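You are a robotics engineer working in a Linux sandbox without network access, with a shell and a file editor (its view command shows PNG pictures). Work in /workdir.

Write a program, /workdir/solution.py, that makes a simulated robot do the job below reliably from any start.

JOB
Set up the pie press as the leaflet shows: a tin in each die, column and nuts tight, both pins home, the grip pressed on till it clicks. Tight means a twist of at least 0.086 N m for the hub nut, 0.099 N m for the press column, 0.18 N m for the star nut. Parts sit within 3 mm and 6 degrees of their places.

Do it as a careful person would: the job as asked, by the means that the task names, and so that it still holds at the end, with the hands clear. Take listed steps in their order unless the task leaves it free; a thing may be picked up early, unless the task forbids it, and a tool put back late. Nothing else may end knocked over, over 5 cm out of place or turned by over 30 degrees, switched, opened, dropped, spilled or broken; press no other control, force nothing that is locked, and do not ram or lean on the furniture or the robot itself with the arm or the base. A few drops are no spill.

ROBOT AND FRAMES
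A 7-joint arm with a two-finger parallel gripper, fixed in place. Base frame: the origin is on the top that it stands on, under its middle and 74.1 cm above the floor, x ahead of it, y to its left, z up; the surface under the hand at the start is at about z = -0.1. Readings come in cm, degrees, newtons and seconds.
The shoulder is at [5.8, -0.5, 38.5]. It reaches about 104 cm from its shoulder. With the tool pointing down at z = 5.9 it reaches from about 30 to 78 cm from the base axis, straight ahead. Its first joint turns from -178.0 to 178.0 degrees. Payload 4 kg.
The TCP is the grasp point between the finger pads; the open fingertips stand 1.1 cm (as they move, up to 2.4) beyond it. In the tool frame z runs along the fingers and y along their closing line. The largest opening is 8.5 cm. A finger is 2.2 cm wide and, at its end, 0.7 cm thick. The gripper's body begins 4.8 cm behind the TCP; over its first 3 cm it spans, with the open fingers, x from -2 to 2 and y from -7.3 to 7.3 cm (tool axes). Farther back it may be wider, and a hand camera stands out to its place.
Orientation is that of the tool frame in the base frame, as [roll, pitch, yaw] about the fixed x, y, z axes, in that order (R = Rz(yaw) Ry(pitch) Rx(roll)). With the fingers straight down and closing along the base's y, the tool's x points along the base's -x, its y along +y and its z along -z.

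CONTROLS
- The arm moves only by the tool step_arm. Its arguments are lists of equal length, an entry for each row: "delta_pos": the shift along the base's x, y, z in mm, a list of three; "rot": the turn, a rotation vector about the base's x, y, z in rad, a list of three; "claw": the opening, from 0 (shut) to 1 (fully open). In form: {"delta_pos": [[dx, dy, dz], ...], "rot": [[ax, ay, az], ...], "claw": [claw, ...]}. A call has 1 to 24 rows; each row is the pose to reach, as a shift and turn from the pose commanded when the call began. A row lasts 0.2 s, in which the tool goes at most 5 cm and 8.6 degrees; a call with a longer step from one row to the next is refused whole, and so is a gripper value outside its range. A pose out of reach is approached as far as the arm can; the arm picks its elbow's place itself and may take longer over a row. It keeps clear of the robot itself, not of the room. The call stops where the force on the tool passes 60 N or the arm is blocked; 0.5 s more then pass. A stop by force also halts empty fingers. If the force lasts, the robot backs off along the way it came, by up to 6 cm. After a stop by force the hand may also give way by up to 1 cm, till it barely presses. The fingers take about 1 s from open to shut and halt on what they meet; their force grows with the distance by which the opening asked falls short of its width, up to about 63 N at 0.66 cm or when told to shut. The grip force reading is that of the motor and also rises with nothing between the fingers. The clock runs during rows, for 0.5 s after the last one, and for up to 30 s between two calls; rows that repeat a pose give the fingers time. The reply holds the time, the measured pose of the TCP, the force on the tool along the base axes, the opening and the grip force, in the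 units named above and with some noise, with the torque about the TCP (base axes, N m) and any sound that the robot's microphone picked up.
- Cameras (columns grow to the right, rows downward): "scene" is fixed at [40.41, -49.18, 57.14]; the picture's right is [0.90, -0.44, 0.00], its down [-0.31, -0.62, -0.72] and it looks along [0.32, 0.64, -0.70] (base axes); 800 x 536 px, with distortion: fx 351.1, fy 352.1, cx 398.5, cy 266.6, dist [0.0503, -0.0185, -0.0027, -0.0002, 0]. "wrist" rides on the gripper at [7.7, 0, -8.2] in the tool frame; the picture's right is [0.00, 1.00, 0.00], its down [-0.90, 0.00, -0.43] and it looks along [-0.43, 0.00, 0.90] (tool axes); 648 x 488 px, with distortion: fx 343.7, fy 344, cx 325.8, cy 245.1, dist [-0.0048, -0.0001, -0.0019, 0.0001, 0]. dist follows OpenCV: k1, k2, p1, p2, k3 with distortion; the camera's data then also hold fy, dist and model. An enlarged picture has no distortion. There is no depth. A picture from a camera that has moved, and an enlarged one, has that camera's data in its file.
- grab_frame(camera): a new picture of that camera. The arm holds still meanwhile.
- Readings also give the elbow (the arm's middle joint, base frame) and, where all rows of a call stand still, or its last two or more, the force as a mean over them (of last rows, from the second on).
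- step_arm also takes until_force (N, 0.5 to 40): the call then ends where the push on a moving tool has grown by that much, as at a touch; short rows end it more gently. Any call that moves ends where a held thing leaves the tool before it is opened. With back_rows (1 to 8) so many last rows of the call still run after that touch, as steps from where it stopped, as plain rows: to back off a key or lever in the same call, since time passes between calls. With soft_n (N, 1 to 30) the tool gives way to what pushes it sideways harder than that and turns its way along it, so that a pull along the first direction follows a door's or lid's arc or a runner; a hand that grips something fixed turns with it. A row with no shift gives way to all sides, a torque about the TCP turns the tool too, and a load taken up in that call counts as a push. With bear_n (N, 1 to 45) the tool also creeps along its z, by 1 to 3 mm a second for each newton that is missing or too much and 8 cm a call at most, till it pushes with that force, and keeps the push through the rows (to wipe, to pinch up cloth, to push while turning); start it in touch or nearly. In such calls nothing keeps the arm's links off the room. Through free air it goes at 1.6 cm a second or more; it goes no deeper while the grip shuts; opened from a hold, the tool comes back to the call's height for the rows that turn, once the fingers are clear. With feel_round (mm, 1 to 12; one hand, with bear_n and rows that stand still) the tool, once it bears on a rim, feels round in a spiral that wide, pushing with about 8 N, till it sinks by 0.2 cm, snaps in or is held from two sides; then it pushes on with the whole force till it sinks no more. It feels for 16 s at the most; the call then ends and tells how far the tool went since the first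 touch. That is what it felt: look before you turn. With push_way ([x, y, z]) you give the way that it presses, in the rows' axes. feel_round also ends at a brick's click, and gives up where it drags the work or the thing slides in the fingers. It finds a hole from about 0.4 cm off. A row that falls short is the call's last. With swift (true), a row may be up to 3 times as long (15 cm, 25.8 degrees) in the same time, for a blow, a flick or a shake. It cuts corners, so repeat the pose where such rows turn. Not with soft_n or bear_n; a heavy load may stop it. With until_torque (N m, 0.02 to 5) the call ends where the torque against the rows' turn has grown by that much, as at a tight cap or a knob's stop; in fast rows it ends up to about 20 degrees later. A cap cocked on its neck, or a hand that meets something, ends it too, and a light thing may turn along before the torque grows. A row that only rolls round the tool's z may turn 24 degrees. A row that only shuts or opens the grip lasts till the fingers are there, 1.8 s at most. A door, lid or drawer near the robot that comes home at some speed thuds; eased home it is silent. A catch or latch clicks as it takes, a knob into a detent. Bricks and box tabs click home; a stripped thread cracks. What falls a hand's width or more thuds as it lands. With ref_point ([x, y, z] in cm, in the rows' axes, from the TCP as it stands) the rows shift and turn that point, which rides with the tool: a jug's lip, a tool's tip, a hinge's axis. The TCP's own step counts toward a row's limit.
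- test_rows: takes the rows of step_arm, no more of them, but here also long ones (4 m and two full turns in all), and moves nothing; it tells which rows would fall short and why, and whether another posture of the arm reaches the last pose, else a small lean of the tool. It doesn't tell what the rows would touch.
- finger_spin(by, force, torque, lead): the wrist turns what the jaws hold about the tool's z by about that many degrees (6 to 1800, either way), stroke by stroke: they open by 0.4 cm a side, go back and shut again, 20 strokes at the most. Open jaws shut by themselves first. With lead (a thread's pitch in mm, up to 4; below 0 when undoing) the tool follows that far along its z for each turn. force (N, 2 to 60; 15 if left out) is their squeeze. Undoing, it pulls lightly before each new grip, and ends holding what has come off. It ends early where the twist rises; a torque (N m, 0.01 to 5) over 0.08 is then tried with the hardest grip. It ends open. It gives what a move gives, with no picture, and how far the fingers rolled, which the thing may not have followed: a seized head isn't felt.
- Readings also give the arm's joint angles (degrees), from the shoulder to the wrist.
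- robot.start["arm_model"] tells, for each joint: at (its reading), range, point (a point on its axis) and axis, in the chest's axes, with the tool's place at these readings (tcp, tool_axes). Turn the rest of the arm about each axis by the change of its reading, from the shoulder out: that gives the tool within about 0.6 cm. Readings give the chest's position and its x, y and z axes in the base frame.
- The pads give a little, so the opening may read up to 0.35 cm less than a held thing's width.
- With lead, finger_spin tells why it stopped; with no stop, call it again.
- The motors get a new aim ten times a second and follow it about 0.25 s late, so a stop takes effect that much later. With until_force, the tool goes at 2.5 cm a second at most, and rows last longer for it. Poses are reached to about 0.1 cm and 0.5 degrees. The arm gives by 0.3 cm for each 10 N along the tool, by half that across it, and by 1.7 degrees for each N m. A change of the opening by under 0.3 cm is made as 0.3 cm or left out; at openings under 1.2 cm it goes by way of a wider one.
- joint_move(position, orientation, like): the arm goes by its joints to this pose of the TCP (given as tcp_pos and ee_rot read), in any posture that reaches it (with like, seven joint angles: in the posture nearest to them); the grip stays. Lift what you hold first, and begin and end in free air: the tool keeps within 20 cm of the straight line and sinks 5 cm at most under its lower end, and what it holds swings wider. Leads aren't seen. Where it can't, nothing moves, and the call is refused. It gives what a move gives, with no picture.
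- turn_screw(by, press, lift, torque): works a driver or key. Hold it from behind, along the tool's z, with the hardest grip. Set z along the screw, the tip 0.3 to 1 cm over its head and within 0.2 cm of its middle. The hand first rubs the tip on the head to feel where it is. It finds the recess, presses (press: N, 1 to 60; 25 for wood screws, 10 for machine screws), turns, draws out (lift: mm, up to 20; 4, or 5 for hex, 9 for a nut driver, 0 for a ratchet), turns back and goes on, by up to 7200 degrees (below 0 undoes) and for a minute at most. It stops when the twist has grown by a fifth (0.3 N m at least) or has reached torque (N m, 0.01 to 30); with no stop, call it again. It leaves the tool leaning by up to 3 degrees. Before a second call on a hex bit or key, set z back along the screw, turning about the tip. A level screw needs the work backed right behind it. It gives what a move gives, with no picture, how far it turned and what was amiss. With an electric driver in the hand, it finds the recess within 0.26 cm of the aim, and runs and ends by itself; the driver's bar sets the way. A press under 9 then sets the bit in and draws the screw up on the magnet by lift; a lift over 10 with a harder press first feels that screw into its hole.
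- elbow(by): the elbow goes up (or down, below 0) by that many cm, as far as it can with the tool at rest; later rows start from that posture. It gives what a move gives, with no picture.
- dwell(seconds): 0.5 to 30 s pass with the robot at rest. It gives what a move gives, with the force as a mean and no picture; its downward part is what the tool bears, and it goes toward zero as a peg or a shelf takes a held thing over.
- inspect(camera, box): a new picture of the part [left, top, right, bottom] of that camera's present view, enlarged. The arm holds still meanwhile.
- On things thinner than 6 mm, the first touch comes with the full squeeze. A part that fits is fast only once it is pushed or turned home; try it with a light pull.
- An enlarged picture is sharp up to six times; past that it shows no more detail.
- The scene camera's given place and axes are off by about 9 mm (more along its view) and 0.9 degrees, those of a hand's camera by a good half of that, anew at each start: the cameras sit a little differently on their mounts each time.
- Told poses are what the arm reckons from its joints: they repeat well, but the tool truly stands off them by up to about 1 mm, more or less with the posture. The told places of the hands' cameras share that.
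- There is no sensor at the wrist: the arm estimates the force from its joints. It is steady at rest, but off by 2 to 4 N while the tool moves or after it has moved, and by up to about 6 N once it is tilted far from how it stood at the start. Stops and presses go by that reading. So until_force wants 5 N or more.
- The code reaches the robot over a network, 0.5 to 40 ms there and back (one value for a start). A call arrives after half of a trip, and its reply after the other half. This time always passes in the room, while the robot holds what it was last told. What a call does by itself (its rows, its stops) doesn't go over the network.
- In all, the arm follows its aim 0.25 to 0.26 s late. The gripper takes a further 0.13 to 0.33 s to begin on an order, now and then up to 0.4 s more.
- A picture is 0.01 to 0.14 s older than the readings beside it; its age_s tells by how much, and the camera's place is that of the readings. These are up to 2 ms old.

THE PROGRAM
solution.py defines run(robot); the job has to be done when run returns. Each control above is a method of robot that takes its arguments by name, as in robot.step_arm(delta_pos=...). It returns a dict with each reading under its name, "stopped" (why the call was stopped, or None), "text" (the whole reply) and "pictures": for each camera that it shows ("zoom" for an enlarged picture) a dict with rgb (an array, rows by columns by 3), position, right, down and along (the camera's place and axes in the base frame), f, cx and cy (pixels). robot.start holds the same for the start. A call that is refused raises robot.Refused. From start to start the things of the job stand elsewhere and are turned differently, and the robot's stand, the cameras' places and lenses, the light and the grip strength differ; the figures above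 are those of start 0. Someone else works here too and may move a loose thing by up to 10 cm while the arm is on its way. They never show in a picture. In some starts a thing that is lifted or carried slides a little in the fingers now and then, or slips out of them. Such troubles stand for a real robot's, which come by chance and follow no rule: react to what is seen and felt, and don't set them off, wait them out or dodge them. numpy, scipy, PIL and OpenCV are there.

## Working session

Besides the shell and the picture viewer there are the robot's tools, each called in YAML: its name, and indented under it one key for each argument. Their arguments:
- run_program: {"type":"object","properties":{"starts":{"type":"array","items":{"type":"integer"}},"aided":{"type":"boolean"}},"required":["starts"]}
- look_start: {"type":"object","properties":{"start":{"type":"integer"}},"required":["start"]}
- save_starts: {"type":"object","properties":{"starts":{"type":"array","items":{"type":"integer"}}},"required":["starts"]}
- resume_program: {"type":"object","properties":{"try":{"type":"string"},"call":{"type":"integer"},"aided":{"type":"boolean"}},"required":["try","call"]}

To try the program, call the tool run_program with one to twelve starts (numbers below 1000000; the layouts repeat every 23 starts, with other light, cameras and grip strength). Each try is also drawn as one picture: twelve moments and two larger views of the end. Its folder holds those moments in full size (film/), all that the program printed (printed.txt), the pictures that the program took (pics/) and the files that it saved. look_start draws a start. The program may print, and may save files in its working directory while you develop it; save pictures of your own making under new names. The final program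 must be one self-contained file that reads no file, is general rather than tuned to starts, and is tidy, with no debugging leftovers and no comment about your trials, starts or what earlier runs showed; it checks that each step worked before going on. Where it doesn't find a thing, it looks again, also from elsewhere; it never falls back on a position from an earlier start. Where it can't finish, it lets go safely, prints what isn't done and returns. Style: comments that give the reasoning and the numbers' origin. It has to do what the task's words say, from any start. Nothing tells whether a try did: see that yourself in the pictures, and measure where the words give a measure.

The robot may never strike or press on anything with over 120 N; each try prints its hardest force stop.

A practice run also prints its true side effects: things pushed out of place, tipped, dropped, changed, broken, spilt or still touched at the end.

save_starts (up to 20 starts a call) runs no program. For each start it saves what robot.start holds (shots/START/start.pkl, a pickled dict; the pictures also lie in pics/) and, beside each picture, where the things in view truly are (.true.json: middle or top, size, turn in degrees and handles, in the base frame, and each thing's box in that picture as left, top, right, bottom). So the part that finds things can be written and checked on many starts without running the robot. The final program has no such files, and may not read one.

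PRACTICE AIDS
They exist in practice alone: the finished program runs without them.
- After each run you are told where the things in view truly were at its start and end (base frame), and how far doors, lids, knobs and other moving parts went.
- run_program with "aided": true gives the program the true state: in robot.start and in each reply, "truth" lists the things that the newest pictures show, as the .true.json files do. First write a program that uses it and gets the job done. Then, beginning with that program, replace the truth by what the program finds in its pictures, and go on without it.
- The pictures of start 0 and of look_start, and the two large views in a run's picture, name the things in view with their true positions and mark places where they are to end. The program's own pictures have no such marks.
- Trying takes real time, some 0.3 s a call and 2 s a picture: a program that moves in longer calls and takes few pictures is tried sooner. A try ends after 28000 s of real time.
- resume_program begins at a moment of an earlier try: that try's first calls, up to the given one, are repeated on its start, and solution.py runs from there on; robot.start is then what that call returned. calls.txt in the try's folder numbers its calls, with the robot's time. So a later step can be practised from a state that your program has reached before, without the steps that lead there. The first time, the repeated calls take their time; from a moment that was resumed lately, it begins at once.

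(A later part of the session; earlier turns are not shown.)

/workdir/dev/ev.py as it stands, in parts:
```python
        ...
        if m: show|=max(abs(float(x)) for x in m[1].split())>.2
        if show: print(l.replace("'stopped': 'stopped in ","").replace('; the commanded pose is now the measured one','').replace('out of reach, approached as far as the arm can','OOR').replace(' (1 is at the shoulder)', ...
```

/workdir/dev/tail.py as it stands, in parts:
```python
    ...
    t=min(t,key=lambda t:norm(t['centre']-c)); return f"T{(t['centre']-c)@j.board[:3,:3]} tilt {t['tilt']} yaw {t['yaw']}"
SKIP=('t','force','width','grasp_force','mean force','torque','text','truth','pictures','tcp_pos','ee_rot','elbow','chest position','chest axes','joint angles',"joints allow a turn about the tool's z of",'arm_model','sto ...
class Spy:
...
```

```bash
cd /workdir; python3 dev/ev.py 027 | grep -v '!moved' | cut -c1-170 > tmp/ev27.txt; wc tmp/ev27.txt; awk '/## 027_start126/,/## 027_start129/' tmp/ev27.txt; awk '/## 027_start134/,/## 027_start135/' tmp/ev27.txt
```

```text
  1198  28186 163464 tmp/ev27.txt
## 027_start126 END real 2868
 !call 59 step_arm {row 7: the held thing left the tool'} [14.5, 42.3, 35.2, 117.5, -44.0, 34.0, 77.0] [33.91, 6.5, 69.31]
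PRINT Setback at the sleeve: the sleeve is not in the fingers.
SEARCH sleeve call 68 lost [14.96 11.67 4.59] ax[-0.01 0. 1. ]
 !call 79 step_arm {row 12: the arm was blocked (upper arm on something outside)', 'the upper arm leant on something, up to 36 N': '', 'hardest press of base, trunk or ar
 !call 80 step_arm {row 2: the arm was blocked (upper arm on something outside)', 'the upper arm leant on something, up to 48 N': '', 'hardest press of base, trunk or arm
 !call 81 step_arm {row 2: the arm was blocked (upper arm on something outside)', 'the upper arm leant on something, up to 35 N': '', 'hardest press of base, trunk or arm
 !call 82 step_arm {'hardest press of base, trunk or arm so far': '47 N'} [36.7, 31.6, 42.7, 117.5, -31.7, 42.6, 63.6] [24.41, 12.78, 74.13]
 !call 84 step_arm {'hardest press of base, trunk or arm so far': '47 N'} [39.8, 35.7, 27.0, 112.7, -2.5, 28.8, 114.0] [25.38, 15.39, 72.51]
 !call 86 step_arm {'hardest press of base, trunk or arm so far': '47 N'} [17.4, 43.9, 43.2, 94.0, -34.9, 56.0, 60.5] [34.4, 8.1, 68.49]
 !call 88 step_arm {'hardest press of base, trunk or arm so far': '47 N'} [26.5, 27.6, 32.8, 120.5, -1.8, 30.1, 114.0] [23.99, 8.31, 75.61]
 !call 90 step_arm {'hardest press of base, trunk or arm so far': '47 N'} [6.3, 42.3, 48.7, 90.7, -34.7, 63.1, 60.3] [34.59, 2.4, 69.31]
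 !call 92 step_arm {'hardest press of base, trunk or arm so far': '47 N'} [18.5, 57.6, 83.0, 94.5, -57.8, 81.8, -72.3] [40.38, 10.29, 60.49]
 !call 93 step_arm {'hardest press of base, trunk or arm so far': '47 N'} [18.5, 57.5, 83.0, 94.4, -57.8, 81.8, -72.3] [40.3, 10.32, 60.5]
 !call 95 step_arm {'hardest press of base, trunk or arm so far': '47 N'} [7.8, 37.7, 53.4, 99.7, -21.6, 69.9, 47.4] [32.01, 2.7, 71.48]
 !call 96 step_arm {'hardest press of base, trunk or arm so far': '47 N'} [7.8, 37.7, 53.4, 99.7, -21.6, 70.0, 47.3] [31.98, 2.71, 71.41]
 !call 98 step_arm {'hardest press of base, trunk or arm so far': '47 N'} [35.4, 58.7, 91.6, 116.4, -49.0, 68.1, -51.6] [36.31, 20.0, 59.8]
 !call 100 step_arm {'hardest press of base, trunk or arm so far': '47 N'} [38.9, 25.7, 54.4, 129.6, -24.9, 39.6, 52.2] [21.09, 11.1, 76.18]
 !call 101 step_arm {'hardest press of base, trunk or arm so far': '47 N'} [28.4, 18.3, 25.6, 135.4, -16.1, 28.8, 111.3] [18.11, 5.9, 78.31]
 !call 103 step_arm {'hardest press of base, trunk or arm so far': '47 N'} [71.0, 31.3, 73.6, 130.7, -42.1, 47.9, -24.7] [14.19, 20.79, 74.09]
 !call 104 step_arm {'hardest press of base, trunk or arm so far': '47 N'} [77.2, 41.2, 85.8, 128.7, -49.6, 59.5, -65.5] [13.3, 27.17, 69.69]
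 !call 106 step_arm {'hardest press of base, trunk or arm so far': '47 N'} [0.7, 60.1, 41.1, 58.2, -26.0, 83.9, 42.8] [42.71, -0.3, 59.1]
 !call 108 step_arm {'hardest press of base, trunk or arm so far': '47 N'} [20.0, 48.3, 72.9, 98.1, -49.0, 72.0, -47.3] [36.3, 9.9, 66.0]
 !call 109 step_arm {'hardest press of base, trunk or arm so far': '47 N'} [20.0, 48.3, 72.9, 98.1, -49.0, 72.0, -47.3] [36.3, 9.9, 66.0]
 !call 111 step_arm {'hardest press of base, trunk or arm so far': '47 N'} [25.9, 41.6, 34.4, 93.6, -27.8, 53.5, 54.4] [31.71, 11.82, 69.7]
 !call 112 step_arm {'hardest press of base, trunk or arm so far': '47 N'} [25.9, 41.6, 34.4, 93.6, -27.7, 53.6, 54.4] [31.71, 11.82, 69.7]
 !call 114 step_arm {'hardest press of base, trunk or arm so far': '47 N'} [30.3, 32.4, 21.5, 110.0, 4.4, 33.5, 109.0] [25.9, 11.01, 73.9]
 !call 116 step_arm {'hardest press of base, trunk or arm so far': '47 N'} [39.1, 38.5, 55.4, 113.7, -39.5, 44.3, 15.6] [27.2, 16.2, 71.12]
 !call 117 step_arm {'hardest press of base, trunk or arm so far': '47 N'} [38.3, 51.4, 77.0, 113.8, -56.8, 65.6, -66.3] [32.8, 19.81, 64.18]
 !call 119 step_arm {'hardest press of base, trunk or arm so far': '47 N'} [21.9, 27.9, 40.7, 114.3, -24.6, 46.5, 70.1] [24.88, 6.8, 75.52]
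 !call 120 step_arm {'hardest press of base, trunk or arm so far': '47 N'} [7.5, 22.5, 19.8, 114.1, -10.5, 45.0, 131.8] [22.19, 1.51, 77.29]
 FOUND sleeve [18.19 11.5 1.28] ax[0. -0. 1.] T[-0.06 -0.1 0.04] tilt 0 yaw 137.0
 !call 122 step_arm {'hardest press of base, trunk or arm so far': '47 N'} [7.4, 22.5, 19.7, 114.2, -10.4, 45.0, 132.1] [22.19, 1.51, 77.29]
 !call 123 step_arm {'hardest press of base, trunk or arm so far': '47 N'} [15.9, 40.2, 31.4, 121.8, -43.0, 29.4, 75.7] [32.5, 6.9, 70.38]
 !call 125 step_arm {'hardest press of base, trunk or arm so far': '47 N'} [14.2, 42.3, 29.2, 122.1, -46.2, 26.9, 75.5] [33.78, 6.4, 69.4]
 !call 126 step_arm {'hardest press of base, trunk or arm so far': '47 N'} [13.1, 44.3, 27.6, 122.2, -49.4, 25.0, 78.3] [35.01, 6.1, 68.41]
 !call 127 step_arm {'hardest press of base, trunk or arm so far': '47 N'} [13.2, 44.2, 27.7, 122.1, -49.3, 25.2, 78.1] [34.88, 6.21, 68.49]
 !call 128 step_arm {'hardest press of base, trunk or arm so far': '47 N'} [16.8, 40.2, 32.8, 121.8, -43.9, 30.2, 73.5] [32.4, 7.29, 70.39]
 !call 130 step_arm {'hardest press of base, trunk or arm so far': '47 N'} [4.9, 39.5, 45.6, 84.5, -29.3, 68.4, 63.7] [33.13, 1.61, 70.71]
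 !call 133 step_arm {'hardest press of base, trunk or arm so far': '47 N'} [4.6, 40.6, 44.4, 86.9, -30.3, 64.7, 64.6] [33.69, 1.5, 70.09]
 !call 134 step_arm {'hardest press of base, trunk or arm so far': '47 N'} [1.6, 50.9, 38.7, 92.9, -39.2, 50.3, 71.3] [38.9, 0.3, 64.69]
 !call 136 step_arm {'hardest press of base, trunk or arm so far': '47 N'} [1.2, 50.8, 38.4, 92.9, -39.4, 50.3, 71.7] [38.91, 0.01, 64.8]
 !call 137 step_arm {'hardest press of base, trunk or arm so far': '47 N'} [2.4, 46.2, 40.7, 91.1, -35.3, 55.8, 68.6] [36.69, 0.6, 67.3]
 !call 139 step_arm {'hardest press of base, trunk or arm so far': '47 N'} [23.5, 27.8, 28.9, 79.3, -13.4, 76.2, 95.8] [24.5, 7.39, 75.6]
 !call 140 step_arm {'hardest press of base, trunk or arm so far': '47 N'} [23.5, 27.8, 28.9, 79.3, -13.4, 76.2, 95.8] [24.5, 7.39, 75.6]
 !call 141 joint_move {'hardest press of base, trunk or arm so far': '47 N'} [26.6, 28.6, 34.2, 79.4, -16.0, 76.7, 98.0] [24.59, 8.61, 75.22]
 !call 142 step_arm {'hardest press of base, trunk or arm so far': '47 N'} [26.6, 28.6, 34.1, 79.4, -16.0, 76.7, 98.0] [24.62, 8.6, 75.31]
 !call 144 step_arm {'hardest press of base, trunk or arm so far': '47 N'} [26.6, 28.6, 34.1, 79.4, -16.0, 76.7, 98.0] [24.62, 8.6, 75.31]
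 !call 145 step_arm {'hardest press of base, trunk or arm so far': '47 N'} [26.6, 28.6, 34.1, 79.4, -16.0, 76.7, 98.0] [24.62, 8.6, 75.31]
 !call 146 step_arm {'hardest press of base, trunk or arm so far': '47 N'} [-11.9, 78.2, 42.7, 36.8, -43.6, 74.4, 45.7] [46.21, -9.21, 46.7]
 !call 148 step_arm {'hardest press of base, trunk or arm so far': '47 N'} [-12.5, 80.2, 42.3, 34.9, -43.6, 74.2, 45.4] [46.41, -9.68, 45.21]
 !call 149 step_arm {'hardest press of base, trunk or arm so far': '47 N'} [-12.3, 81.0, 41.8, 35.8, -43.7, 72.3, 46.2] [46.5, -9.51, 44.69]
 !call 150 step_arm {'hardest press of base, trunk or arm so far': '47 N'} [-12.3, 80.9, 41.8, 35.8, -43.6, 72.3, 46.2] [46.5, -9.51, 44.69]
 !call 151 step_arm {'hardest press of base, trunk or arm so far': '47 N'} [-12.2, 78.1, 41.8, 36.3, -42.5, 74.5, 46.1] [46.2, -9.41, 46.7]
 !call 153 step_arm {'hardest press of base, trunk or arm so far': '47 N'} [9.5, 59.4, 41.6, 76.1, -41.4, 60.0, 57.5] [42.08, 5.29, 59.49]
 !call 156 step_arm {'hardest press of base, trunk or arm so far': '47 N'} [9.0, 61.2, 40.3, 76.7, -42.3, 57.5, 58.2] [42.71, 5.1, 58.41]
 !call 157 step_arm {'hardest press of base, trunk or arm so far': '47 N'} [8.3, 65.5, 39.0, 76.6, -45.3, 53.9, 59.8] [44.1, 4.91, 55.61]
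 !call 159 step_arm {'hardest press of base, trunk or arm so far': '47 N'} [8.3, 65.5, 39.0, 76.6, -45.3, 53.9, 59.8] [44.1, 4.91, 55.61]
 !call 160 step_arm {'hardest press of base, trunk or arm so far': '47 N'} [9.1, 60.6, 40.6, 76.4, -41.9, 58.3, 57.8] [42.51, 5.11, 58.79]
 !call 162 step_arm {'hardest press of base, trunk or arm so far': '47 N'} [26.3, 28.5, 33.9, 79.4, -16.1, 76.7, 97.9] [24.51, 8.51, 75.28]
 !call 163 step_arm {'hardest press of base, trunk or arm so far': '47 N'} [26.3, 28.5, 33.9, 79.4, -16.1, 76.7, 97.9] [24.51, 8.51, 75.28]
 !call 164 joint_move {'hardest press of base, trunk or arm so far': '47 N'} [26.3, 28.5, 33.9, 79.4, -16.1, 76.7, 97.9] [24.51, 8.51, 75.28]
 !call 165 step_arm {'hardest press of base, trunk or arm so far': '47 N'} [26.3, 28.5, 33.9, 79.4, -16.1, 76.7, 97.9] [24.51, 8.51, 75.28]
 !call 167 step_arm {'hardest press of base, trunk or arm so far': '47 N'} [26.3, 28.5, 33.9, 79.4, -16.1, 76.7, 97.9] [24.51, 8.51, 75.28]
 !call 168 step_arm {'hardest press of base, trunk or arm so far': '47 N'} [9.6, 56.7, 42.6, 83.2, -42.6, 57.3, 63.0] [41.0, 5.19, 61.19]
 !call 170 step_arm {'hardest press of base, trunk or arm so far': '47 N'} [9.6, 56.7, 42.6, 83.2, -42.6, 57.3, 63.0] [41.0, 5.19, 61.19]
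 !call 171 step_arm {'hardest press of base, trunk or arm so far': '47 N'} [-0.8, 77.8, 47.5, 86.3, -154.9, 34.8, 112.0] [47.2, -1.3, 46.87]
 !call 173 step_arm {'hardest press of base, trunk or arm so far': '47 N'} [-2.1, 79.4, 47.0, 82.5, -154.4, 33.0, 111.0] [47.41, -2.19, 45.8]
 !call 174 step_arm {'hardest press of base, trunk or arm so far': '47 N'} [-4.6, 81.6, 45.2, 75.8, -153.6, 29.5, 110.6] [47.5, -4.09, 44.2]
 !call 175 step_arm {'hardest press of base, trunk or arm so far': '47 N'} [-4.6, 81.6, 45.3, 75.9, -153.6, 29.5, 110.6] [47.48, -4.08, 44.11]
 !call 176 step_arm {'hardest press of base, trunk or arm so far': '47 N'} [-4.7, 77.6, 44.7, 77.6, -149.4, 28.6, 109.1] [47.01, -4.08, 47.11]
 !call 178 step_arm {'hardest press of base, trunk or arm so far': '47 N'} [47.6, 78.1, 65.5, 126.6, -161.3, 40.2, 91.2] [34.52, 29.9, 46.61]
 !call 181 step_arm {'hardest press of base, trunk or arm so far': '47 N'} [47.7, 82.6, 65.2, 125.6, -162.6, 41.7, 88.4] [34.8, 30.3, 43.4]
 !call 182 step_arm {'hardest press of base, trunk or arm so far': '47 N'} [50.3, 94.3, 66.3, 122.8, -164.2, 43.5, 78.0] [33.53, 31.68, 34.8]
 !call 184 step_arm {'hardest press of base, trunk or arm so far': '47 N'} [50.0, 93.9, 66.4, 122.9, -163.7, 43.8, 78.1] [33.69, 31.49, 35.01]
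 !call 185 step_arm {'hardest press of base, trunk or arm so far': '47 N'} [55.3, 90.3, 67.5, 131.0, -162.1, 45.6, 78.3] [30.7, 34.12, 37.7]
 !call 187 step_arm {'hardest press of base, trunk or arm so far': '47 N'} [48.6, 40.3, 76.1, 88.1, -39.1, 76.2, 105.5] [25.09, 20.11, 70.21]
 !call 188 step_arm {'hardest press of base, trunk or arm so far': '47 N'} [43.3, 39.2, 70.3, 80.1, -36.7, 85.5, 115.2] [26.3, 17.82, 70.7]
 !call 189 step_arm {'hardest press of base, trunk or arm so far': '47 N'} [43.3, 39.2, 70.3, 80.1, -36.7, 85.5, 115.2] [26.3, 17.82, 70.7]
 !call 190 joint_move {'hardest press of base, trunk or arm so far': '47 N'} [26.8, 28.8, 34.8, 79.1, -16.3, 77.2, 98.2] [24.7, 8.7, 75.2]
 !call 191 step_arm {'hardest press of base, trunk or arm so far': '47 N'} [26.9, 28.8, 34.8, 79.1, -16.3, 77.2, 98.2] [24.7, 8.7, 75.2]
 !call 193 step_arm {'hardest press of base, trunk or arm so far': '47 N'} [26.9, 28.8, 34.8, 79.1, -16.3, 77.2, 98.2] [24.7, 8.7, 75.2]
 !call 194 step_arm {'hardest press of base, trunk or arm so far': '47 N'} [26.9, 28.9, 34.8, 79.0, -16.3, 77.2, 98.1] [24.71, 8.8, 75.09]
 !call 195 step_arm {'hardest press of base, trunk or arm so far': '47 N'} [-13.5, 72.8, 42.3, 51.5, -43.6, 68.0, 56.4] [45.01, -10.11, 50.48]
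 !call 197 step_arm {'hardest press of base, trunk or arm so far': '47 N'} [-14.2, 74.3, 41.4, 50.7, -44.0, 67.3, 56.6] [45.2, -10.7, 49.51]
 !call 198 step_arm {'hardest press of base, trunk or arm so far': '47 N'} [-14.5, 75.9, 40.7, 50.4, -44.2, 65.8, 56.6] [45.4, -10.9, 48.31]
 !call 199 step_arm {'hardest press of base, trunk or arm so far': '47 N'} [-14.1, 75.9, 41.0, 50.5, -44.0, 65.7, 56.3] [45.5, -10.6, 48.3]
 !call 200 step_arm {'hardest press of base, trunk or arm so far': '47 N'} [-13.5, 73.3, 42.7, 51.0, -44.0, 68.5, 56.5] [45.1, -10.21, 50.19]
 !call 202 step_arm {'hardest press of base, trunk or arm so far': '47 N'} [10.0, 58.7, 42.5, 76.0, -41.0, 60.9, 57.1] [41.8, 5.62, 60.0]
 !call 205 step_arm {'hardest press of base, trunk or arm so far': '47 N'} [9.6, 60.4, 41.3, 76.5, -41.8, 58.6, 57.6] [42.4, 5.38, 58.91]
 !call 206 step_arm {'hardest press of base, trunk or arm so far': '47 N'} [10.0, 61.5, 42.3, 76.6, -43.5, 58.5, 58.6] [42.69, 5.8, 58.21]
 !call 208 finger_spin {'hardest press of base, trunk or arm so far': '47 N', 'fingers rolled': 940.0, 'strokes': 6} [11.1, 63.1, 46.4, 76.2, -48.1, 61.5, -159.1] [43.21,
 !call 209 finger_spin {'hardest press of base, trunk or arm so far': '47 N', 'fingers rolled': 720.0, 'strokes': 5} [10.7, 62.2, 44.6, 77.1, -46.8, 59.4, -159.5] [42.91,
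 !call 211 step_arm {'hardest press of base, trunk or arm so far': '47 N'} [1.9, 57.1, 25.4, 77.5, -28.3, 51.0, -83.7] [41.5, 0.58, 61.1]
 !call 212 step_arm {'hardest press of base, trunk or arm so far': '47 N'} [2.6, 52.3, 27.2, 76.4, -26.3, 56.7, -85.1] [39.51, 0.89, 64.0]
 !call 214 step_arm {'hardest press of base, trunk or arm so far': '47 N'} [-5.2, 31.0, -10.5, 79.8, 5.7, 69.4, 36.7] [27.4, -2.5, 74.59]
 !call 215 step_arm {'hardest press of base, trunk or arm so far': '47 N'} [-8.1, 28.7, -22.5, 77.5, 10.7, 76.0, 75.5] [25.69, -3.4, 75.49]
 !call 216 step_arm {'hardest press of base, trunk or arm so far': '47 N'} [-8.1, 28.7, -22.5, 77.5, 10.7, 76.0, 75.5] [25.69, -3.4, 75.49]
 !call 217 joint_move {'hardest press of base, trunk or arm so far': '47 N'} [26.9, 28.8, 34.9, 79.3, -16.6, 76.9, 98.5] [24.71, 8.68, 75.19]
 !call 218 step_arm {'hardest press of base, trunk or arm so far': '47 N'} [26.8, 28.8, 34.9, 79.3, -16.6, 76.9, 98.5] [24.71, 8.68, 75.19]
 !call 220 step_arm {'hardest press of base, trunk or arm so far': '47 N'} [26.8, 28.8, 34.9, 79.3, -16.6, 76.9, 98.5] [24.71, 8.68, 75.19]
 !call 221 step_arm {'hardest press of base, trunk or arm so far': '47 N'} [26.8, 28.8, 34.9, 79.3, -16.6, 76.9, 98.5] [24.71, 8.68, 75.19]
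 !call 222 step_arm {'hardest press of base, trunk or arm so far': '47 N'} [25.5, 61.0, 37.5, 74.6, -38.8, 57.3, 57.1] [39.69, 15.3, 58.59]
 !call 224 step_arm {'hardest press of base, trunk or arm so far': '47 N'} [24.8, 62.2, 36.3, 74.8, -39.6, 55.6, 57.8] [40.2, 15.11, 57.72]
 !call 225 step_arm {'hardest press of base, trunk or arm so far': '47 N'} [24.3, 63.9, 35.3, 74.9, -40.2, 53.7, 58.2] [40.79, 15.0, 56.69]
 !call 226 step_arm {'hardest press of base, trunk or arm so far': '47 N'} [24.3, 63.9, 35.3, 74.9, -40.2, 53.7, 58.2] [40.79, 15.0, 56.69]
 !call 227 step_arm {'hardest press of base, trunk or arm so far': '47 N'} [25.3, 61.2, 37.5, 74.7, -39.6, 57.1, 57.7] [39.79, 15.21, 58.42]
 !call 229 step_arm {'hardest press of base, trunk or arm so far': '47 N'} [14.5, 58.3, 37.4, 76.7, -37.8, 57.7, 68.5] [41.0, 8.41, 60.29]
 !call 232 step_arm {'hardest press of base, trunk or arm so far': '47 N'} [14.5, 58.3, 37.4, 76.5, -37.8, 57.8, 68.5] [41.02, 8.4, 60.21]
< truncated lines 111-1043 >
... arm so far': '141 N'} [26.0, 28.5, 33.1, 79.3, -15.5, 76.7, 97.5] [24.6, 8.4, 75.3]
 !call 896 step_arm {'hardest press of base, trunk or arm so far': '141 N'} [26.0, 28.5, 33.1, 79.3, -15.5, 76.7, 97.5] [24.6, 8.4, 75.3]
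 !call 897 step_arm {'hardest press of base, trunk or arm so far': '141 N'} [26.0, 28.5, 33.1, 79.3, -15.5, 76.7, 97.5] [24.6, 8.4, 75.3]
 !call 898 step_arm {'hardest press of base, trunk or arm so far': '141 N'} [10.6, 41.5, 42.0, 83.2, -29.0, 66.2, 80.2] [33.89, 4.51, 69.7]
 !call 900 step_arm {'hardest press of base, trunk or arm so far': '141 N'} [10.6, 41.6, 42.0, 83.2, -29.0, 66.2, 80.2] [33.89, 4.51, 69.7]
 !call 901 step_arm {'hardest press of base, trunk or arm so far': '141 N'} [24.2, 51.5, 30.4, 106.8, -44.8, 34.3, 79.4] [36.51, 13.02, 64.38]
 !call 903 step_arm {'hardest press of base, trunk or arm so far': '141 N'} [23.0, 53.3, 28.4, 106.6, -46.0, 32.1, 80.9] [37.51, 12.69, 63.4]
 !call 904 step_arm {'hardest press of base, trunk or arm so far': '141 N'} [21.9, 54.9, 26.6, 106.4, -47.1, 30.2, 81.8] [38.32, 12.4, 62.4]
 !call 905 step_arm {'hardest press of base, trunk or arm so far': '141 N'} [21.9, 55.0, 26.6, 106.5, -47.1, 30.1, 81.9] [38.3, 12.31, 62.39]
 !call 906 step_arm {'hardest press of base, trunk or arm so far': '141 N'} [23.7, 51.2, 29.5, 106.8, -43.8, 33.8, 79.1] [36.5, 12.69, 64.59]
 !call 908 step_arm {'hardest press of base, trunk or arm so far': '141 N'} [10.4, 46.8, 39.0, 83.3, -31.7, 61.5, 79.5] [36.5, 4.88, 66.99]
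 !call 910 step_arm {'hardest press of base, trunk or arm so far': '141 N'} [10.7, 48.8, 39.4, 84.7, -34.0, 59.1, 81.3] [37.49, 5.19, 65.89]
 !call 911 step_arm {'hardest press of base, trunk or arm so far': '141 N'} [10.1, 50.2, 38.3, 85.4, -34.8, 57.0, 81.9] [38.22, 5.11, 65.1]
 !call 913 step_arm {'hardest press of base, trunk or arm so far': '141 N'} [10.5, 50.3, 38.7, 85.8, -34.6, 56.7, 81.4] [38.19, 5.31, 65.1]
 !call 914 step_arm {'hardest press of base, trunk or arm so far': '141 N'} [10.5, 50.3, 38.6, 85.8, -34.6, 56.7, 81.4] [38.19, 5.31, 65.1]
 !call 915 step_arm {'hardest press of base, trunk or arm so far': '141 N'} [11.1, 46.0, 40.1, 83.3, -31.1, 62.5, 78.8] [36.1, 5.2, 67.4]
 !call 917 step_arm {'hardest press of base, trunk or arm so far': '141 N'} [26.5, 28.8, 34.2, 79.1, -16.1, 77.2, 97.8] [24.7, 8.59, 75.19]
 !call 918 step_arm {'hardest press of base, trunk or arm so far': '141 N'} [26.5, 28.8, 34.2, 79.1, -16.1, 77.1, 97.8] [24.7, 8.59, 75.19]
 !call 919 joint_move {'hardest press of base, trunk or arm so far': '141 N'} [26.5, 28.8, 34.2, 79.1, -16.1, 77.2, 97.8] [24.7, 8.59, 75.19]
 !call 920 step_arm {'hardest press of base, trunk or arm so far': '141 N'} [26.5, 28.8, 34.2, 79.1, -16.1, 77.2, 97.8] [24.7, 8.59, 75.19]
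 !call 922 step_arm {'hardest press of base, trunk or arm so far': '141 N'} [26.5, 28.8, 34.2, 79.1, -16.1, 77.1, 97.8] [24.7, 8.59, 75.19]
 !call 923 step_arm {'hardest press of base, trunk or arm so far': '141 N'} [26.5, 28.8, 34.2, 79.1, -16.1, 77.1, 97.8] [24.7, 8.59, 75.19]
 !call 924 step_arm {'hardest press of base, trunk or arm so far': '141 N'} [41.8, 43.3, 7.5, 138.5, -38.5, 3.1, 76.9] [27.91, 18.79, 69.12]
 !call 926 step_arm {'hardest press of base, trunk or arm so far': '141 N'} [39.1, 46.7, 3.7, 138.0, -38.6, -0.8, 76.7] [30.1, 18.89, 67.3]
 !call 927 step_arm {'hardest press of base, trunk or arm so far': '141 N'} [36.0, 50.5, -0.2, 137.8, -37.9, -5.4, 76.1] [32.6, 18.7, 65.2]
 !call 928 step_arm {'hardest press of base, trunk or arm so far': '141 N'} [35.0, 50.5, -1.2, 138.1, -37.5, -6.3, 76.0] [32.89, 18.2, 65.2]
 !call 929 step_arm {'hardest press of base, trunk or arm so far': '141 N'} [41.0, 43.9, 6.6, 138.4, -37.5, 2.3, 75.9] [28.4, 18.79, 68.8]
 !call 931 step_arm {'hardest press of base, trunk or arm so far': '141 N'} [8.5, 45.1, 42.6, 85.2, -28.8, 65.3, 53.5] [35.92, 3.79, 67.9]
 !call 932 step_arm {'hardest press of base, trunk or arm so far': '141 N'} [8.7, 45.0, 42.6, 85.3, -28.7, 65.1, 53.6] [35.8, 3.8, 67.91]
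 !call 935 step_arm {'hardest press of base, trunk or arm so far': '141 N'} [8.2, 46.7, 41.4, 86.6, -29.7, 62.2, 54.1] [36.7, 3.71, 67.02]
 !call 936 step_arm {'hardest press of base, trunk or arm so far': '141 N'} [7.7, 47.3, 40.8, 86.8, -30.0, 61.6, 54.3] [37.02, 3.49, 66.71]
 !call 938 step_arm {'hardest press of base, trunk or arm so far': '141 N'} [7.7, 47.3, 40.8, 86.8, -30.0, 61.6, 54.3] [37.02, 3.49, 66.71]
 !call 939 step_arm {'hardest press of base, trunk or arm so far': '141 N'} [8.3, 43.4, 42.1, 82.6, -26.7, 68.6, 51.6] [35.02, 3.5, 68.7]
 !call 940 step_arm {'hardest press of base, trunk or arm so far': '141 N'} [8.3, 43.4, 42.1, 82.6, -26.7, 68.6, 51.6] [35.02, 3.5, 68.7]
 !call 941 step_arm {'hardest press of base, trunk or arm so far': '141 N'} [7.4, 41.3, 40.3, 90.3, -29.7, 59.2, 55.7] [33.98, 2.89, 69.79]
 !call 943 step_arm {'hardest press of base, trunk or arm so far': '141 N'} [7.4, 43.0, 40.4, 91.2, -31.5, 57.5, 57.1] [34.8, 3.09, 69.0]
 !call 944 step_arm {'hardest press of base, trunk or arm so far': '141 N'} [6.8, 44.4, 39.3, 92.2, -32.5, 55.1, 57.9] [35.58, 2.81, 68.3]
 !call 945 step_arm {'hardest press of base, trunk or arm so far': '141 N'} [6.8, 44.3, 39.3, 92.2, -32.5, 55.2, 57.8] [35.58, 2.81, 68.3]
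 !call 946 finger_spin {'hardest press of base, trunk or arm so far': '141 N', 'fingers rolled': 960.0, 'strokes': 6} [16.1, 51.8, 58.5, 92.7, -48.4, 63.8, -170.1] [38.32
 !call 947 finger_spin {'hardest press of base, trunk or arm so far': '141 N', 'fingers rolled': 710.0, 'strokes': 5} [14.0, 50.3, 54.4, 92.6, -45.7, 61.7, -161.9] [37.9,
 !call 949 step_arm {'hardest press of base, trunk or arm so far': '141 N'} [0.2, 42.1, 27.7, 92.8, -24.0, 50.4, -71.5] [34.51, -0.51, 69.49]
 !call 950 step_arm {'hardest press of base, trunk or arm so far': '141 N'} [1.5, 37.6, 29.8, 89.8, -21.2, 57.6, -73.8] [32.01, 0.1, 71.59]
 !call 952 step_arm {'hardest press of base, trunk or arm so far': '141 N'} [-4.8, 27.6, -9.2, 81.7, 4.5, 70.9, 44.3] [25.28, -2.19, 75.8]
 !call 953 step_arm {'hardest press of base, trunk or arm so far': '141 N'} [-6.1, 28.1, -19.2, 77.9, 9.2, 75.4, 76.9] [25.49, -2.71, 75.71]
 !call 954 step_arm {'hardest press of base, trunk or arm so far': '141 N'} [-6.1, 28.1, -19.2, 77.9, 9.2, 75.4, 76.9] [25.49, -2.71, 75.71]
 !call 955 joint_move {'hardest press of base, trunk or arm so far': '141 N'} [26.5, 28.8, 34.1, 79.0, -16.0, 77.2, 97.6] [24.7, 8.6, 75.2]
 !call 956 step_arm {'hardest press of base, trunk or arm so far': '141 N'} [26.5, 28.8, 34.0, 79.0, -15.9, 77.2, 97.6] [24.7, 8.6, 75.2]
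 !call 958 step_arm {'hardest press of base, trunk or arm so far': '141 N'} [26.5, 28.8, 34.0, 79.0, -15.9, 77.2, 97.6] [24.7, 8.6, 75.2]
 !call 959 step_arm {'hardest press of base, trunk or arm so far': '141 N'} [15.1, 42.0, 48.2, 85.3, -32.6, 67.2, 58.4] [33.69, 6.69, 69.41]
 !call 961 step_arm {'hardest press of base, trunk or arm so far': '141 N'} [15.1, 42.0, 48.2, 85.3, -32.6, 67.2, 58.4] [33.69, 6.69, 69.41]
 !call 962 step_arm {'hardest press of base, trunk or arm so far': '141 N'} [59.6, 58.2, 50.9, 109.4, -63.9, 47.2, -18.1] [24.89, 30.7, 60.3]
 !call 964 step_arm {'hardest press of base, trunk or arm so far': '141 N'} [58.4, 59.6, 48.5, 109.5, -65.9, 45.0, -14.2] [25.8, 30.7, 59.41]
 !call 965 step_arm {'hardest press of base, trunk or arm so far': '141 N'} [57.8, 61.8, 47.3, 109.2, -68.7, 44.0, -12.3] [26.5, 31.1, 58.0]
 !call 966 step_arm {'hardest press of base, trunk or arm so far': '141 N'} [57.7, 61.7, 47.2, 109.2, -68.6, 43.9, -11.8] [26.5, 31.1, 58.0]
 !call 967 step_arm {'hardest press of base, trunk or arm so far': '141 N'} [59.1, 58.1, 50.0, 109.6, -64.0, 46.3, -14.9] [25.11, 30.5, 60.3]
 !call 969 step_arm {'hardest press of base, trunk or arm so far': '141 N'} [34.5, 61.7, 63.3, 88.9, -37.0, 70.3, -12.5] [37.31, 20.4, 57.89]
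 !call 972 step_arm {'hardest press of base, trunk or arm so far': '141 N'} [31.5, 63.4, 63.7, 84.6, -37.8, 72.6, -12.9] [38.79, 19.0, 56.79]
 !call 973 step_arm {'hardest press of base, trunk or arm so far': '141 N'} [26.5, 64.9, 62.8, 78.3, -37.3, 74.9, -13.0] [40.69, 16.3, 55.8]
 !call 975 step_arm {'hardest press of base, trunk or arm so far': '141 N'} [26.4, 65.0, 62.8, 78.1, -37.3, 75.0, -13.1] [40.8, 16.29, 55.81]
 !call 976 step_arm {'hardest press of base, trunk or arm so far': '141 N'} [26.8, 62.3, 65.0, 72.7, -35.3, 82.1, -15.1] [39.9, 16.1, 57.5]
 !call 979 step_arm {'hardest press of base, trunk or arm so far': '141 N'} [25.1, 28.2, 31.6, 79.2, -14.7, 76.6, 97.2] [24.5, 7.99, 75.41]
 !call 980 step_arm {'hardest press of base, trunk or arm so far': '141 N'} [25.1, 28.3, 31.6, 79.2, -14.8, 76.7, 97.0] [24.6, 7.98, 75.38]
 !call 981 step_arm {'hardest press of base, trunk or arm so far': '141 N'} [25.1, 28.3, 31.6, 79.2, -14.8, 76.7, 97.0] [24.6, 7.98, 75.38]
 !call 982 joint_move {'hardest press of base, trunk or arm so far': '141 N'} [26.1, 28.6, 33.4, 79.2, -15.7, 76.9, 97.8] [24.61, 8.39, 75.3]
 !call 983 step_arm {'hardest press of base, trunk or arm so far': '141 N'} [26.1, 28.5, 33.4, 79.2, -15.7, 76.9, 97.8] [24.61, 8.39, 75.3]
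 !call 985 step_arm {'hardest press of base, trunk or arm so far': '141 N'} [26.1, 28.5, 33.4, 79.2, -15.7, 76.9, 97.8] [24.61, 8.39, 75.3]
 !call 986 step_arm {'hardest press of base, trunk or arm so far': '141 N'} [26.1, 28.5, 33.4, 79.2, -15.7, 76.9, 97.8] [24.61, 8.39, 75.3]
 !call 987 step_arm {'hardest press of base, trunk or arm so far': '141 N'} [10.7, 41.9, 42.5, 82.9, -29.3, 66.6, 80.5] [34.09, 4.62, 69.49]
 !call 989 step_arm {'hardest press of base, trunk or arm so far': '141 N'} [10.6, 48.3, 38.4, 84.3, -32.7, 59.0, 79.8] [37.31, 5.21, 66.2]
 !call 990 step_arm {'hardest press of base, trunk or arm so far': '141 N'} [9.4, 53.2, 36.0, 86.1, -36.1, 52.8, 82.3] [39.6, 4.9, 63.41]
 !call 991 step_arm {'hardest press of base, trunk or arm so far': '141 N'} [9.4, 53.2, 36.0, 86.1, -36.1, 52.8, 82.2] [39.6, 4.9, 63.41]
 !call 992 step_arm {'hardest press of base, trunk or arm so far': '141 N'} [9.4, 53.2, 36.0, 86.1, -36.1, 52.8, 82.2] [39.6, 4.9, 63.41]
 !call 993 step_arm {'hardest press of base, trunk or arm so far': '141 N'} [11.0, 48.5, 39.3, 84.5, -33.6, 59.0, 80.5] [37.29, 5.39, 66.08]
 !call 994 step_arm {'hardest press of base, trunk or arm so far': '141 N'} [11.0, 48.5, 39.3, 84.5, -33.6, 59.0, 80.5] [37.29, 5.39, 66.08]
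 !call 995 step_arm {'hardest press of base, trunk or arm so far': '141 N'} [10.6, 41.9, 42.3, 82.9, -29.4, 66.5, 80.5] [34.09, 4.5, 69.51]
 !call 998 step_arm {'hardest press of base, trunk or arm so far': '141 N'} [10.6, 41.9, 42.3, 82.9, -29.4, 66.4, 80.5] [34.09, 4.5, 69.51]
 !call 999 step_arm {'hardest press of base, trunk or arm so far': '141 N'} [33.5, 48.9, 29.7, 111.6, -45.3, 31.7, 72.0] [32.88, 17.11, 65.9]
 !call 1001 step_arm {'hardest press of base, trunk or arm so far': '141 N'} [32.5, 50.4, 27.1, 112.5, -47.6, 27.3, 73.6] [33.79, 16.98, 65.1]
 !call 1002 step_arm {'hardest press of base, trunk or arm so far': '141 N'} [30.6, 53.5, 24.0, 111.9, -50.4, 24.1, 76.0] [35.59, 16.8, 63.29]
 !call 1003 step_arm {'hardest press of base, trunk or arm so far': '141 N'} [30.6, 53.5, 24.0, 112.0, -50.4, 24.1, 76.0] [35.51, 16.8, 63.29]
 !call 1004 step_arm {'hardest press of base, trunk or arm so far': '141 N'} [33.1, 49.6, 27.9, 112.4, -46.5, 28.3, 72.6] [33.29, 17.11, 65.5]
 !call 1006 step_arm {'hardest press of base, trunk or arm so far': '141 N'} [14.3, 58.8, 37.4, 66.0, -35.1, 65.9, 66.0] [41.21, 8.28, 60.0]
 !call 1009 step_arm {'hardest press of base, trunk or arm so far': '141 N'} [13.6, 56.9, 37.1, 70.3, -34.7, 63.7, 68.7] [40.62, 7.7, 61.11]
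 !call 1010 step_arm {'hardest press of base, trunk or arm so far': '141 N'} [13.2, 56.0, 37.3, 72.9, -34.9, 62.4, 70.6] [40.32, 7.29, 61.71]
 !call 1012 step_arm {'heard': 'snap', 'hardest press of base, trunk or arm so far': '141 N'} [12.7, 54.7, 37.0, 75.6, -34.8, 60.8, 72.4] [39.89, 6.91, 62.5]
 !call 1013 step_arm {'hardest press of base, trunk or arm so far': '141 N'} [12.6, 54.6, 37.0, 76.1, -34.8, 60.5, 72.7] [39.8, 6.91, 62.6]
 !call 1014 step_arm {'hardest press of base, trunk or arm so far': '141 N'} [13.3, 50.6, 39.2, 73.2, -32.6, 67.0, 71.0] [38.0, 6.8, 64.91]
 !call 1015 step_arm {'hardest press of base, trunk or arm so far': '141 N'} [13.3, 50.6, 39.2, 73.2, -32.6, 67.0, 71.0] [38.0, 6.8, 64.91]
 !call 1016 step_arm {'hardest press of base, trunk or arm so far': '141 N'} [10.3, 41.5, 41.4, 83.1, -28.7, 66.2, 79.9] [33.91, 4.41, 69.7]
 !call 1020 step_arm {'hardest press of base, trunk or arm so far': '141 N'} [-2.6, 59.0, 22.2, 59.9, -21.1, 64.9, 134.4] [42.1, -2.2, 60.01]
 !call 1022 step_arm {'hardest press of base, trunk or arm so far': '141 N'} [19.6, 54.3, 48.6, 69.0, -39.8, 73.1, 25.4] [38.71, 10.8, 62.69]
 !call 1024 step_arm {'hardest press of base, trunk or arm so far': '141 N'} [29.6, 53.4, 53.3, 94.1, -48.7, 58.4, 7.5] [36.01, 16.11, 63.1]
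 !call 1026 step_arm {'hardest press of base, trunk or arm so far': '141 N'} [15.6, 45.9, 44.3, 75.4, -32.0, 71.0, 54.4] [35.61, 7.49, 67.41]
 !call 1028 step_arm {'hardest press of base, trunk or arm so far': '141 N'} [25.5, 28.4, 32.6, 79.1, -15.5, 76.9, 97.5] [24.59, 8.2, 75.3]
 !call 1029 step_arm {'hardest press of base, trunk or arm so far': '141 N'} [25.5, 28.4, 32.6, 79.1, -15.5, 76.9, 97.5] [24.59, 8.2, 75.3]
 !call 1030 joint_move {'hardest press of base, trunk or arm so far': '141 N'} [26.6, 28.7, 34.6, 79.2, -16.5, 77.0, 98.3] [24.61, 8.61, 75.2]
 !call 1031 step_arm {'hardest press of base, trunk or arm so far': '141 N'} [26.6, 28.7, 34.6, 79.2, -16.5, 77.0, 98.3] [24.61, 8.61, 75.2]
 !call 1033 step_arm {'hardest press of base, trunk or arm so far': '141 N'} [26.6, 28.7, 34.6, 79.2, -16.5, 77.0, 98.3] [24.61, 8.61, 75.2]
PRINT The pie press is set up.
## 027_start129 END real 2164
## 027_start134 END real 1138
 h20 turntable [0.3, 0.9] [-0.01 -0.01 0.01 -0.04 1.57 -0.04] WIDE [-0.03 -0.02 0.01 -1.82 3.69 1.17] T[-0.02 0.01 0.02] tilt 3 yaw 137.0
 s51 die 3 [0.13, 0.13] [-0.3 -0.14 0. 0. 0. -0. ] NONE [-0.49 0.32 -0.28 5.11 11.49 -0.86] T[4.6 -2.49 0.04] tilt 0 yaw 140.0
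SEARCH die 3 call 229 lost [-30. -12.5 -0.41] ax[0. 0. 1.]
 FOUND die 3 [-25.43 -14.98 -0.4 ] ax[0. 0. 1.] T[0.03 -0.01 0.04] tilt 0 yaw 140.0
 !call 244 step_arm {'OOR': 'row 9 (row 9: joint 7 at its end; short by 1.6 cm and 5.0 degrees)'} [35.2, 88.9, 82.5, 65.9, 91.4, -55.1, -175.6] [41.01, 23.3, 38.7]
 !call 245 step_arm {'OOR': 'row 3 (row 3: joint 7 at its end; short by 3.7 cm and 0.0 degrees)'} [35.7, 85.4, 90.7, 66.3, 91.3, -63.9, -175.7] [40.81, 23.5, 41.21]
PRINT Setback at the die 3: joint_move was refused (it found no way there; nothing moved).
PRINT Stopped: joint_move was refused (it found no way there; nothing moved). Not fitted: die 3, die 4, tin 1, tin 2, tin 3, tin 4, punch, head, lever, star nut, pivot pi
## 027_start135 END real 2297
```

```bash
cd /workdir && sed -i "s/'arm_model','stops so far')/'arm_model','stops so far','hardest press of base, trunk or arm so far')/" dev/tail.py && for d in runs/027*; do sed -i -E "/^  !call [0-9]+ [a-z_]+ \{'hardest press of base, trunk or arm so far': '[0-9]+ N'\}/d; s/'hardest press of base, trunk or arm so far'/HP/" $d/log.txt; done; python3 dev/ev.py 027 | grep -v '!moved\|finger_spin' | cut -c1-150 > tmp/ev27.txt; wc tmp/ev27.txt; grep -n "blocked\|leant\|force" runs/027_start12[68]/log.txt | sed 's/runs.027_start//; s/the commanded pose is now the measured one//' | cut -c1-330 | head -30
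```

```text
  144  2685 14067 tmp/ev27.txt
126/log.txt:37:  !call 79 step_arm {'stopped': 'stopped in row 12: the arm was blocked (upper arm on something outside); ', 'the upper arm leant on something, up to 36 N': '', HP: '34 N'} [23.1, -31.0, 99.2, 132.4, -9.2, 53.5, 112.3] [-12.99, -9.49, 74.89]
126/log.txt:38:  !call 80 step_arm {'stopped': 'stopped in row 2: the arm was blocked (upper arm on something outside); ', 'the upper arm leant on something, up to 48 N': '', HP: '47 N'} [27.0, -30.7, 105.9, 133.7, -9.7, 50.5, 115.9] [-12.1, -10.7, 75.02]
126/log.txt:39:  !call 81 step_arm {'stopped': 'stopped in row 2: the arm was blocked (upper arm on something outside); ', 'the upper arm leant on something, up to 35 N': '', HP: '47 N'} [30.2, -30.9, 111.1, 134.6, -10.1, 48.2, 118.2] [-11.5, -11.79, 74.89]
126/log.txt:283:  !call 583 step_arm {'stopped': 'stopped in row 17: the force on the tool passed its limit at 103 N (the readings are from after the stop); the commanded pose is n', 'the wrist leant on something, up to 29 N': '', HP: '47 N'} [-60.5, 33.3, 46.7, 119.6, -58.8, 85.4, 161.1] [16.87, -20.8, 73.41]
126/log.txt:284:  !call 584 step_arm {'the wrist leant on something, up to 11 N': '', HP: '47 N'} [13.0, 40.7, 50.3, 103.8, -37.8, 54.0, 65.6] [33.21, 5.5, 70.09]
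126/log.txt:290:  !call 595 step_arm {'stopped': 'stopped in row 10: the force on the tool passed its limit at 73 N (the readings are from after the stop); the commanded pose is no', HP: '47 N'} [-46.9, 60.5, 52.0, 57.3, -67.8, 98.1, -47.2] [30.59, -27.4, 58.81]
128/log.txt:42:  !call 93 step_arm {'stopped': 'stopped in row 20: the arm was blocked (upper arm on something outside); ', 'the upper arm leant on something, up to 77 N': '', HP: '73 N'} [-96.1, 45.3, -5.7, 133.4, -48.9, 41.9, 176.5] [2.3, -29.59, 68.09]
128/log.txt:43:  !call 94 step_arm {'stopped': 'stopped in row 2: the arm was blocked (upper arm on something outside); ', 'the upper arm leant on something, up to 82 N': '', HP: '81 N'} [-96.2, 45.2, -7.6, 133.3, -48.6, 40.0, 176.5] [2.22, -29.51, 68.19]
128/log.txt:44:  !call 95 step_arm {'stopped': 'stopped in row 2: the arm was blocked (upper arm on something outside); ', 'the upper arm leant on something, up to 76 N': '', HP: '81 N'} [-96.4, 45.1, -9.4, 133.2, -48.3, 38.2, 176.4] [2.11, -29.49, 68.3]
128/log.txt:45:  !call 96 step_arm {'the upper arm leant on something, up to 54 N': '', HP: '81 N'} [2.0, 23.1, -4.2, 127.2, 3.7, 29.6, 33.5] [22.49, -0.02, 77.21]
128/log.txt:85:  !call 189 step_arm {'stopped': 'stopped in row 14: the force on the tool passed its limit at 77 N (the readings are from after the stop); the commanded pose is no', HP: '81 N'} [-56.2, 33.1, 14.1, 113.2, -58.3, 43.3, -46.8] [18.42, -19.51, 73.7]
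128/log.txt:95:  !call 215 step_arm {'stopped': 'stopped in row 17: the arm was blocked (upper arm on something outside); ', 'the upper arm leant on something, up to 144 N': '', HP: '141 N'} [-125.9, 34.5, -43.6, 130.7, -21.1, 46.9, 135.7] [-8.31, -18.61, 73.4]
128/log.txt:96:  !call 216 step_arm {'stopped': 'stopped in row 2: the arm was blocked (upper arm on something outside); ', 'the upper arm leant on something, up to 79 N': '', HP: '141 N'} [-125.6, 34.6, -42.6, 131.3, -20.5, 44.3, 135.9] [-8.3, -18.71, 73.39]
128/log.txt:97:  !call 217 step_arm {'stopped': 'stopped in row 2: the arm was blocked (upper arm on something outside); ', 'the upper arm leant on something, up to 77 N': '', HP: '141 N'} [-122.4, 33.3, -37.4, 131.7, -23.2, 43.4, 140.1] [-6.81, -18.9, 73.9]
128/log.txt:116:  !call 258 step_arm {'stopped': 'stopped in row 18: the arm was blocked (upper arm on something outside); ', 'the upper arm leant on something, up to 71 N': '', HP: '141 N'} [-85.2, 54.8, -40.0, 67.2, -4.6, 78.3, 103.6] [8.09, -34.1, 63.09]
128/log.txt:117:  !call 259 step_arm {'stopped': 'stopped in row 3: the arm was blocked (upper arm on something outside); ', 'the upper arm leant on something, up to 72 N': '', HP: '141 N'} [-84.2, 56.5, -36.1, 69.1, -6.8, 74.6, 109.8] [8.9, -34.81, 61.99]
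128/log.txt:118:  !call 260 step_arm {'stopped': 'stopped in row 3: the arm was blocked (upper arm on something outside); ', 'the upper arm leant on something, up to 58 N': '', HP: '141 N'} [-84.6, 59.5, -35.7, 69.9, -5.7, 71.4, 113.2] [8.69, -36.0, 60.19]
128/log.txt:119:  !call 261 step_arm {'the upper arm leant on something, up to 15 N': '', HP: '141 N'} [-11.2, 32.3, -9.7, 108.9, 8.3, 39.4, 23.6] [27.81, -4.9, 74.1]
128/log.txt:131:  !call 289 step_arm {'stopped': 'stopped in row 18: the arm was blocked (upper arm on something outside); ', 'the upper arm leant on something, up to 45 N': '', HP: '141 N'} [-111.6, 37.3, -24.5, 132.3, -32.1, 44.4, 152.5] [-3.9, -23.3, 72.08]
128/log.txt:132:  !call 290 step_arm {'stopped': 'stopped in row 11: the arm was blocked (upper arm on something outside); ', 'the upper arm leant on something, up to 53 N': '', HP: '141 N'} [-107.6, 36.5, -18.9, 132.1, -35.1, 46.6, 156.6] [-2.11, -23.59, 72.39]
128/log.txt:133:  !call 291 step_arm {'stopped': 'stopped in row 2: the arm was blocked (upper arm on something outside); ', 'the upper arm leant on something, up to 50 N': '', HP: '141 N'} [-103.4, 37.9, -13.4, 132.7, -39.0, 45.6, 162.2] [-0.49, -24.91, 71.8]
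128/log.txt:141:  !call 312 step_arm {'stopped': 'stopped in row 16: the force on the tool passed its limit at 129 N (the readings are from after the stop); the commanded pose is n', HP: '141 N'} [-28.6, 54.9, 57.4, 97.9, -78.1, 72.9, -46.4] [36.09, -17.4, 62.21]
```

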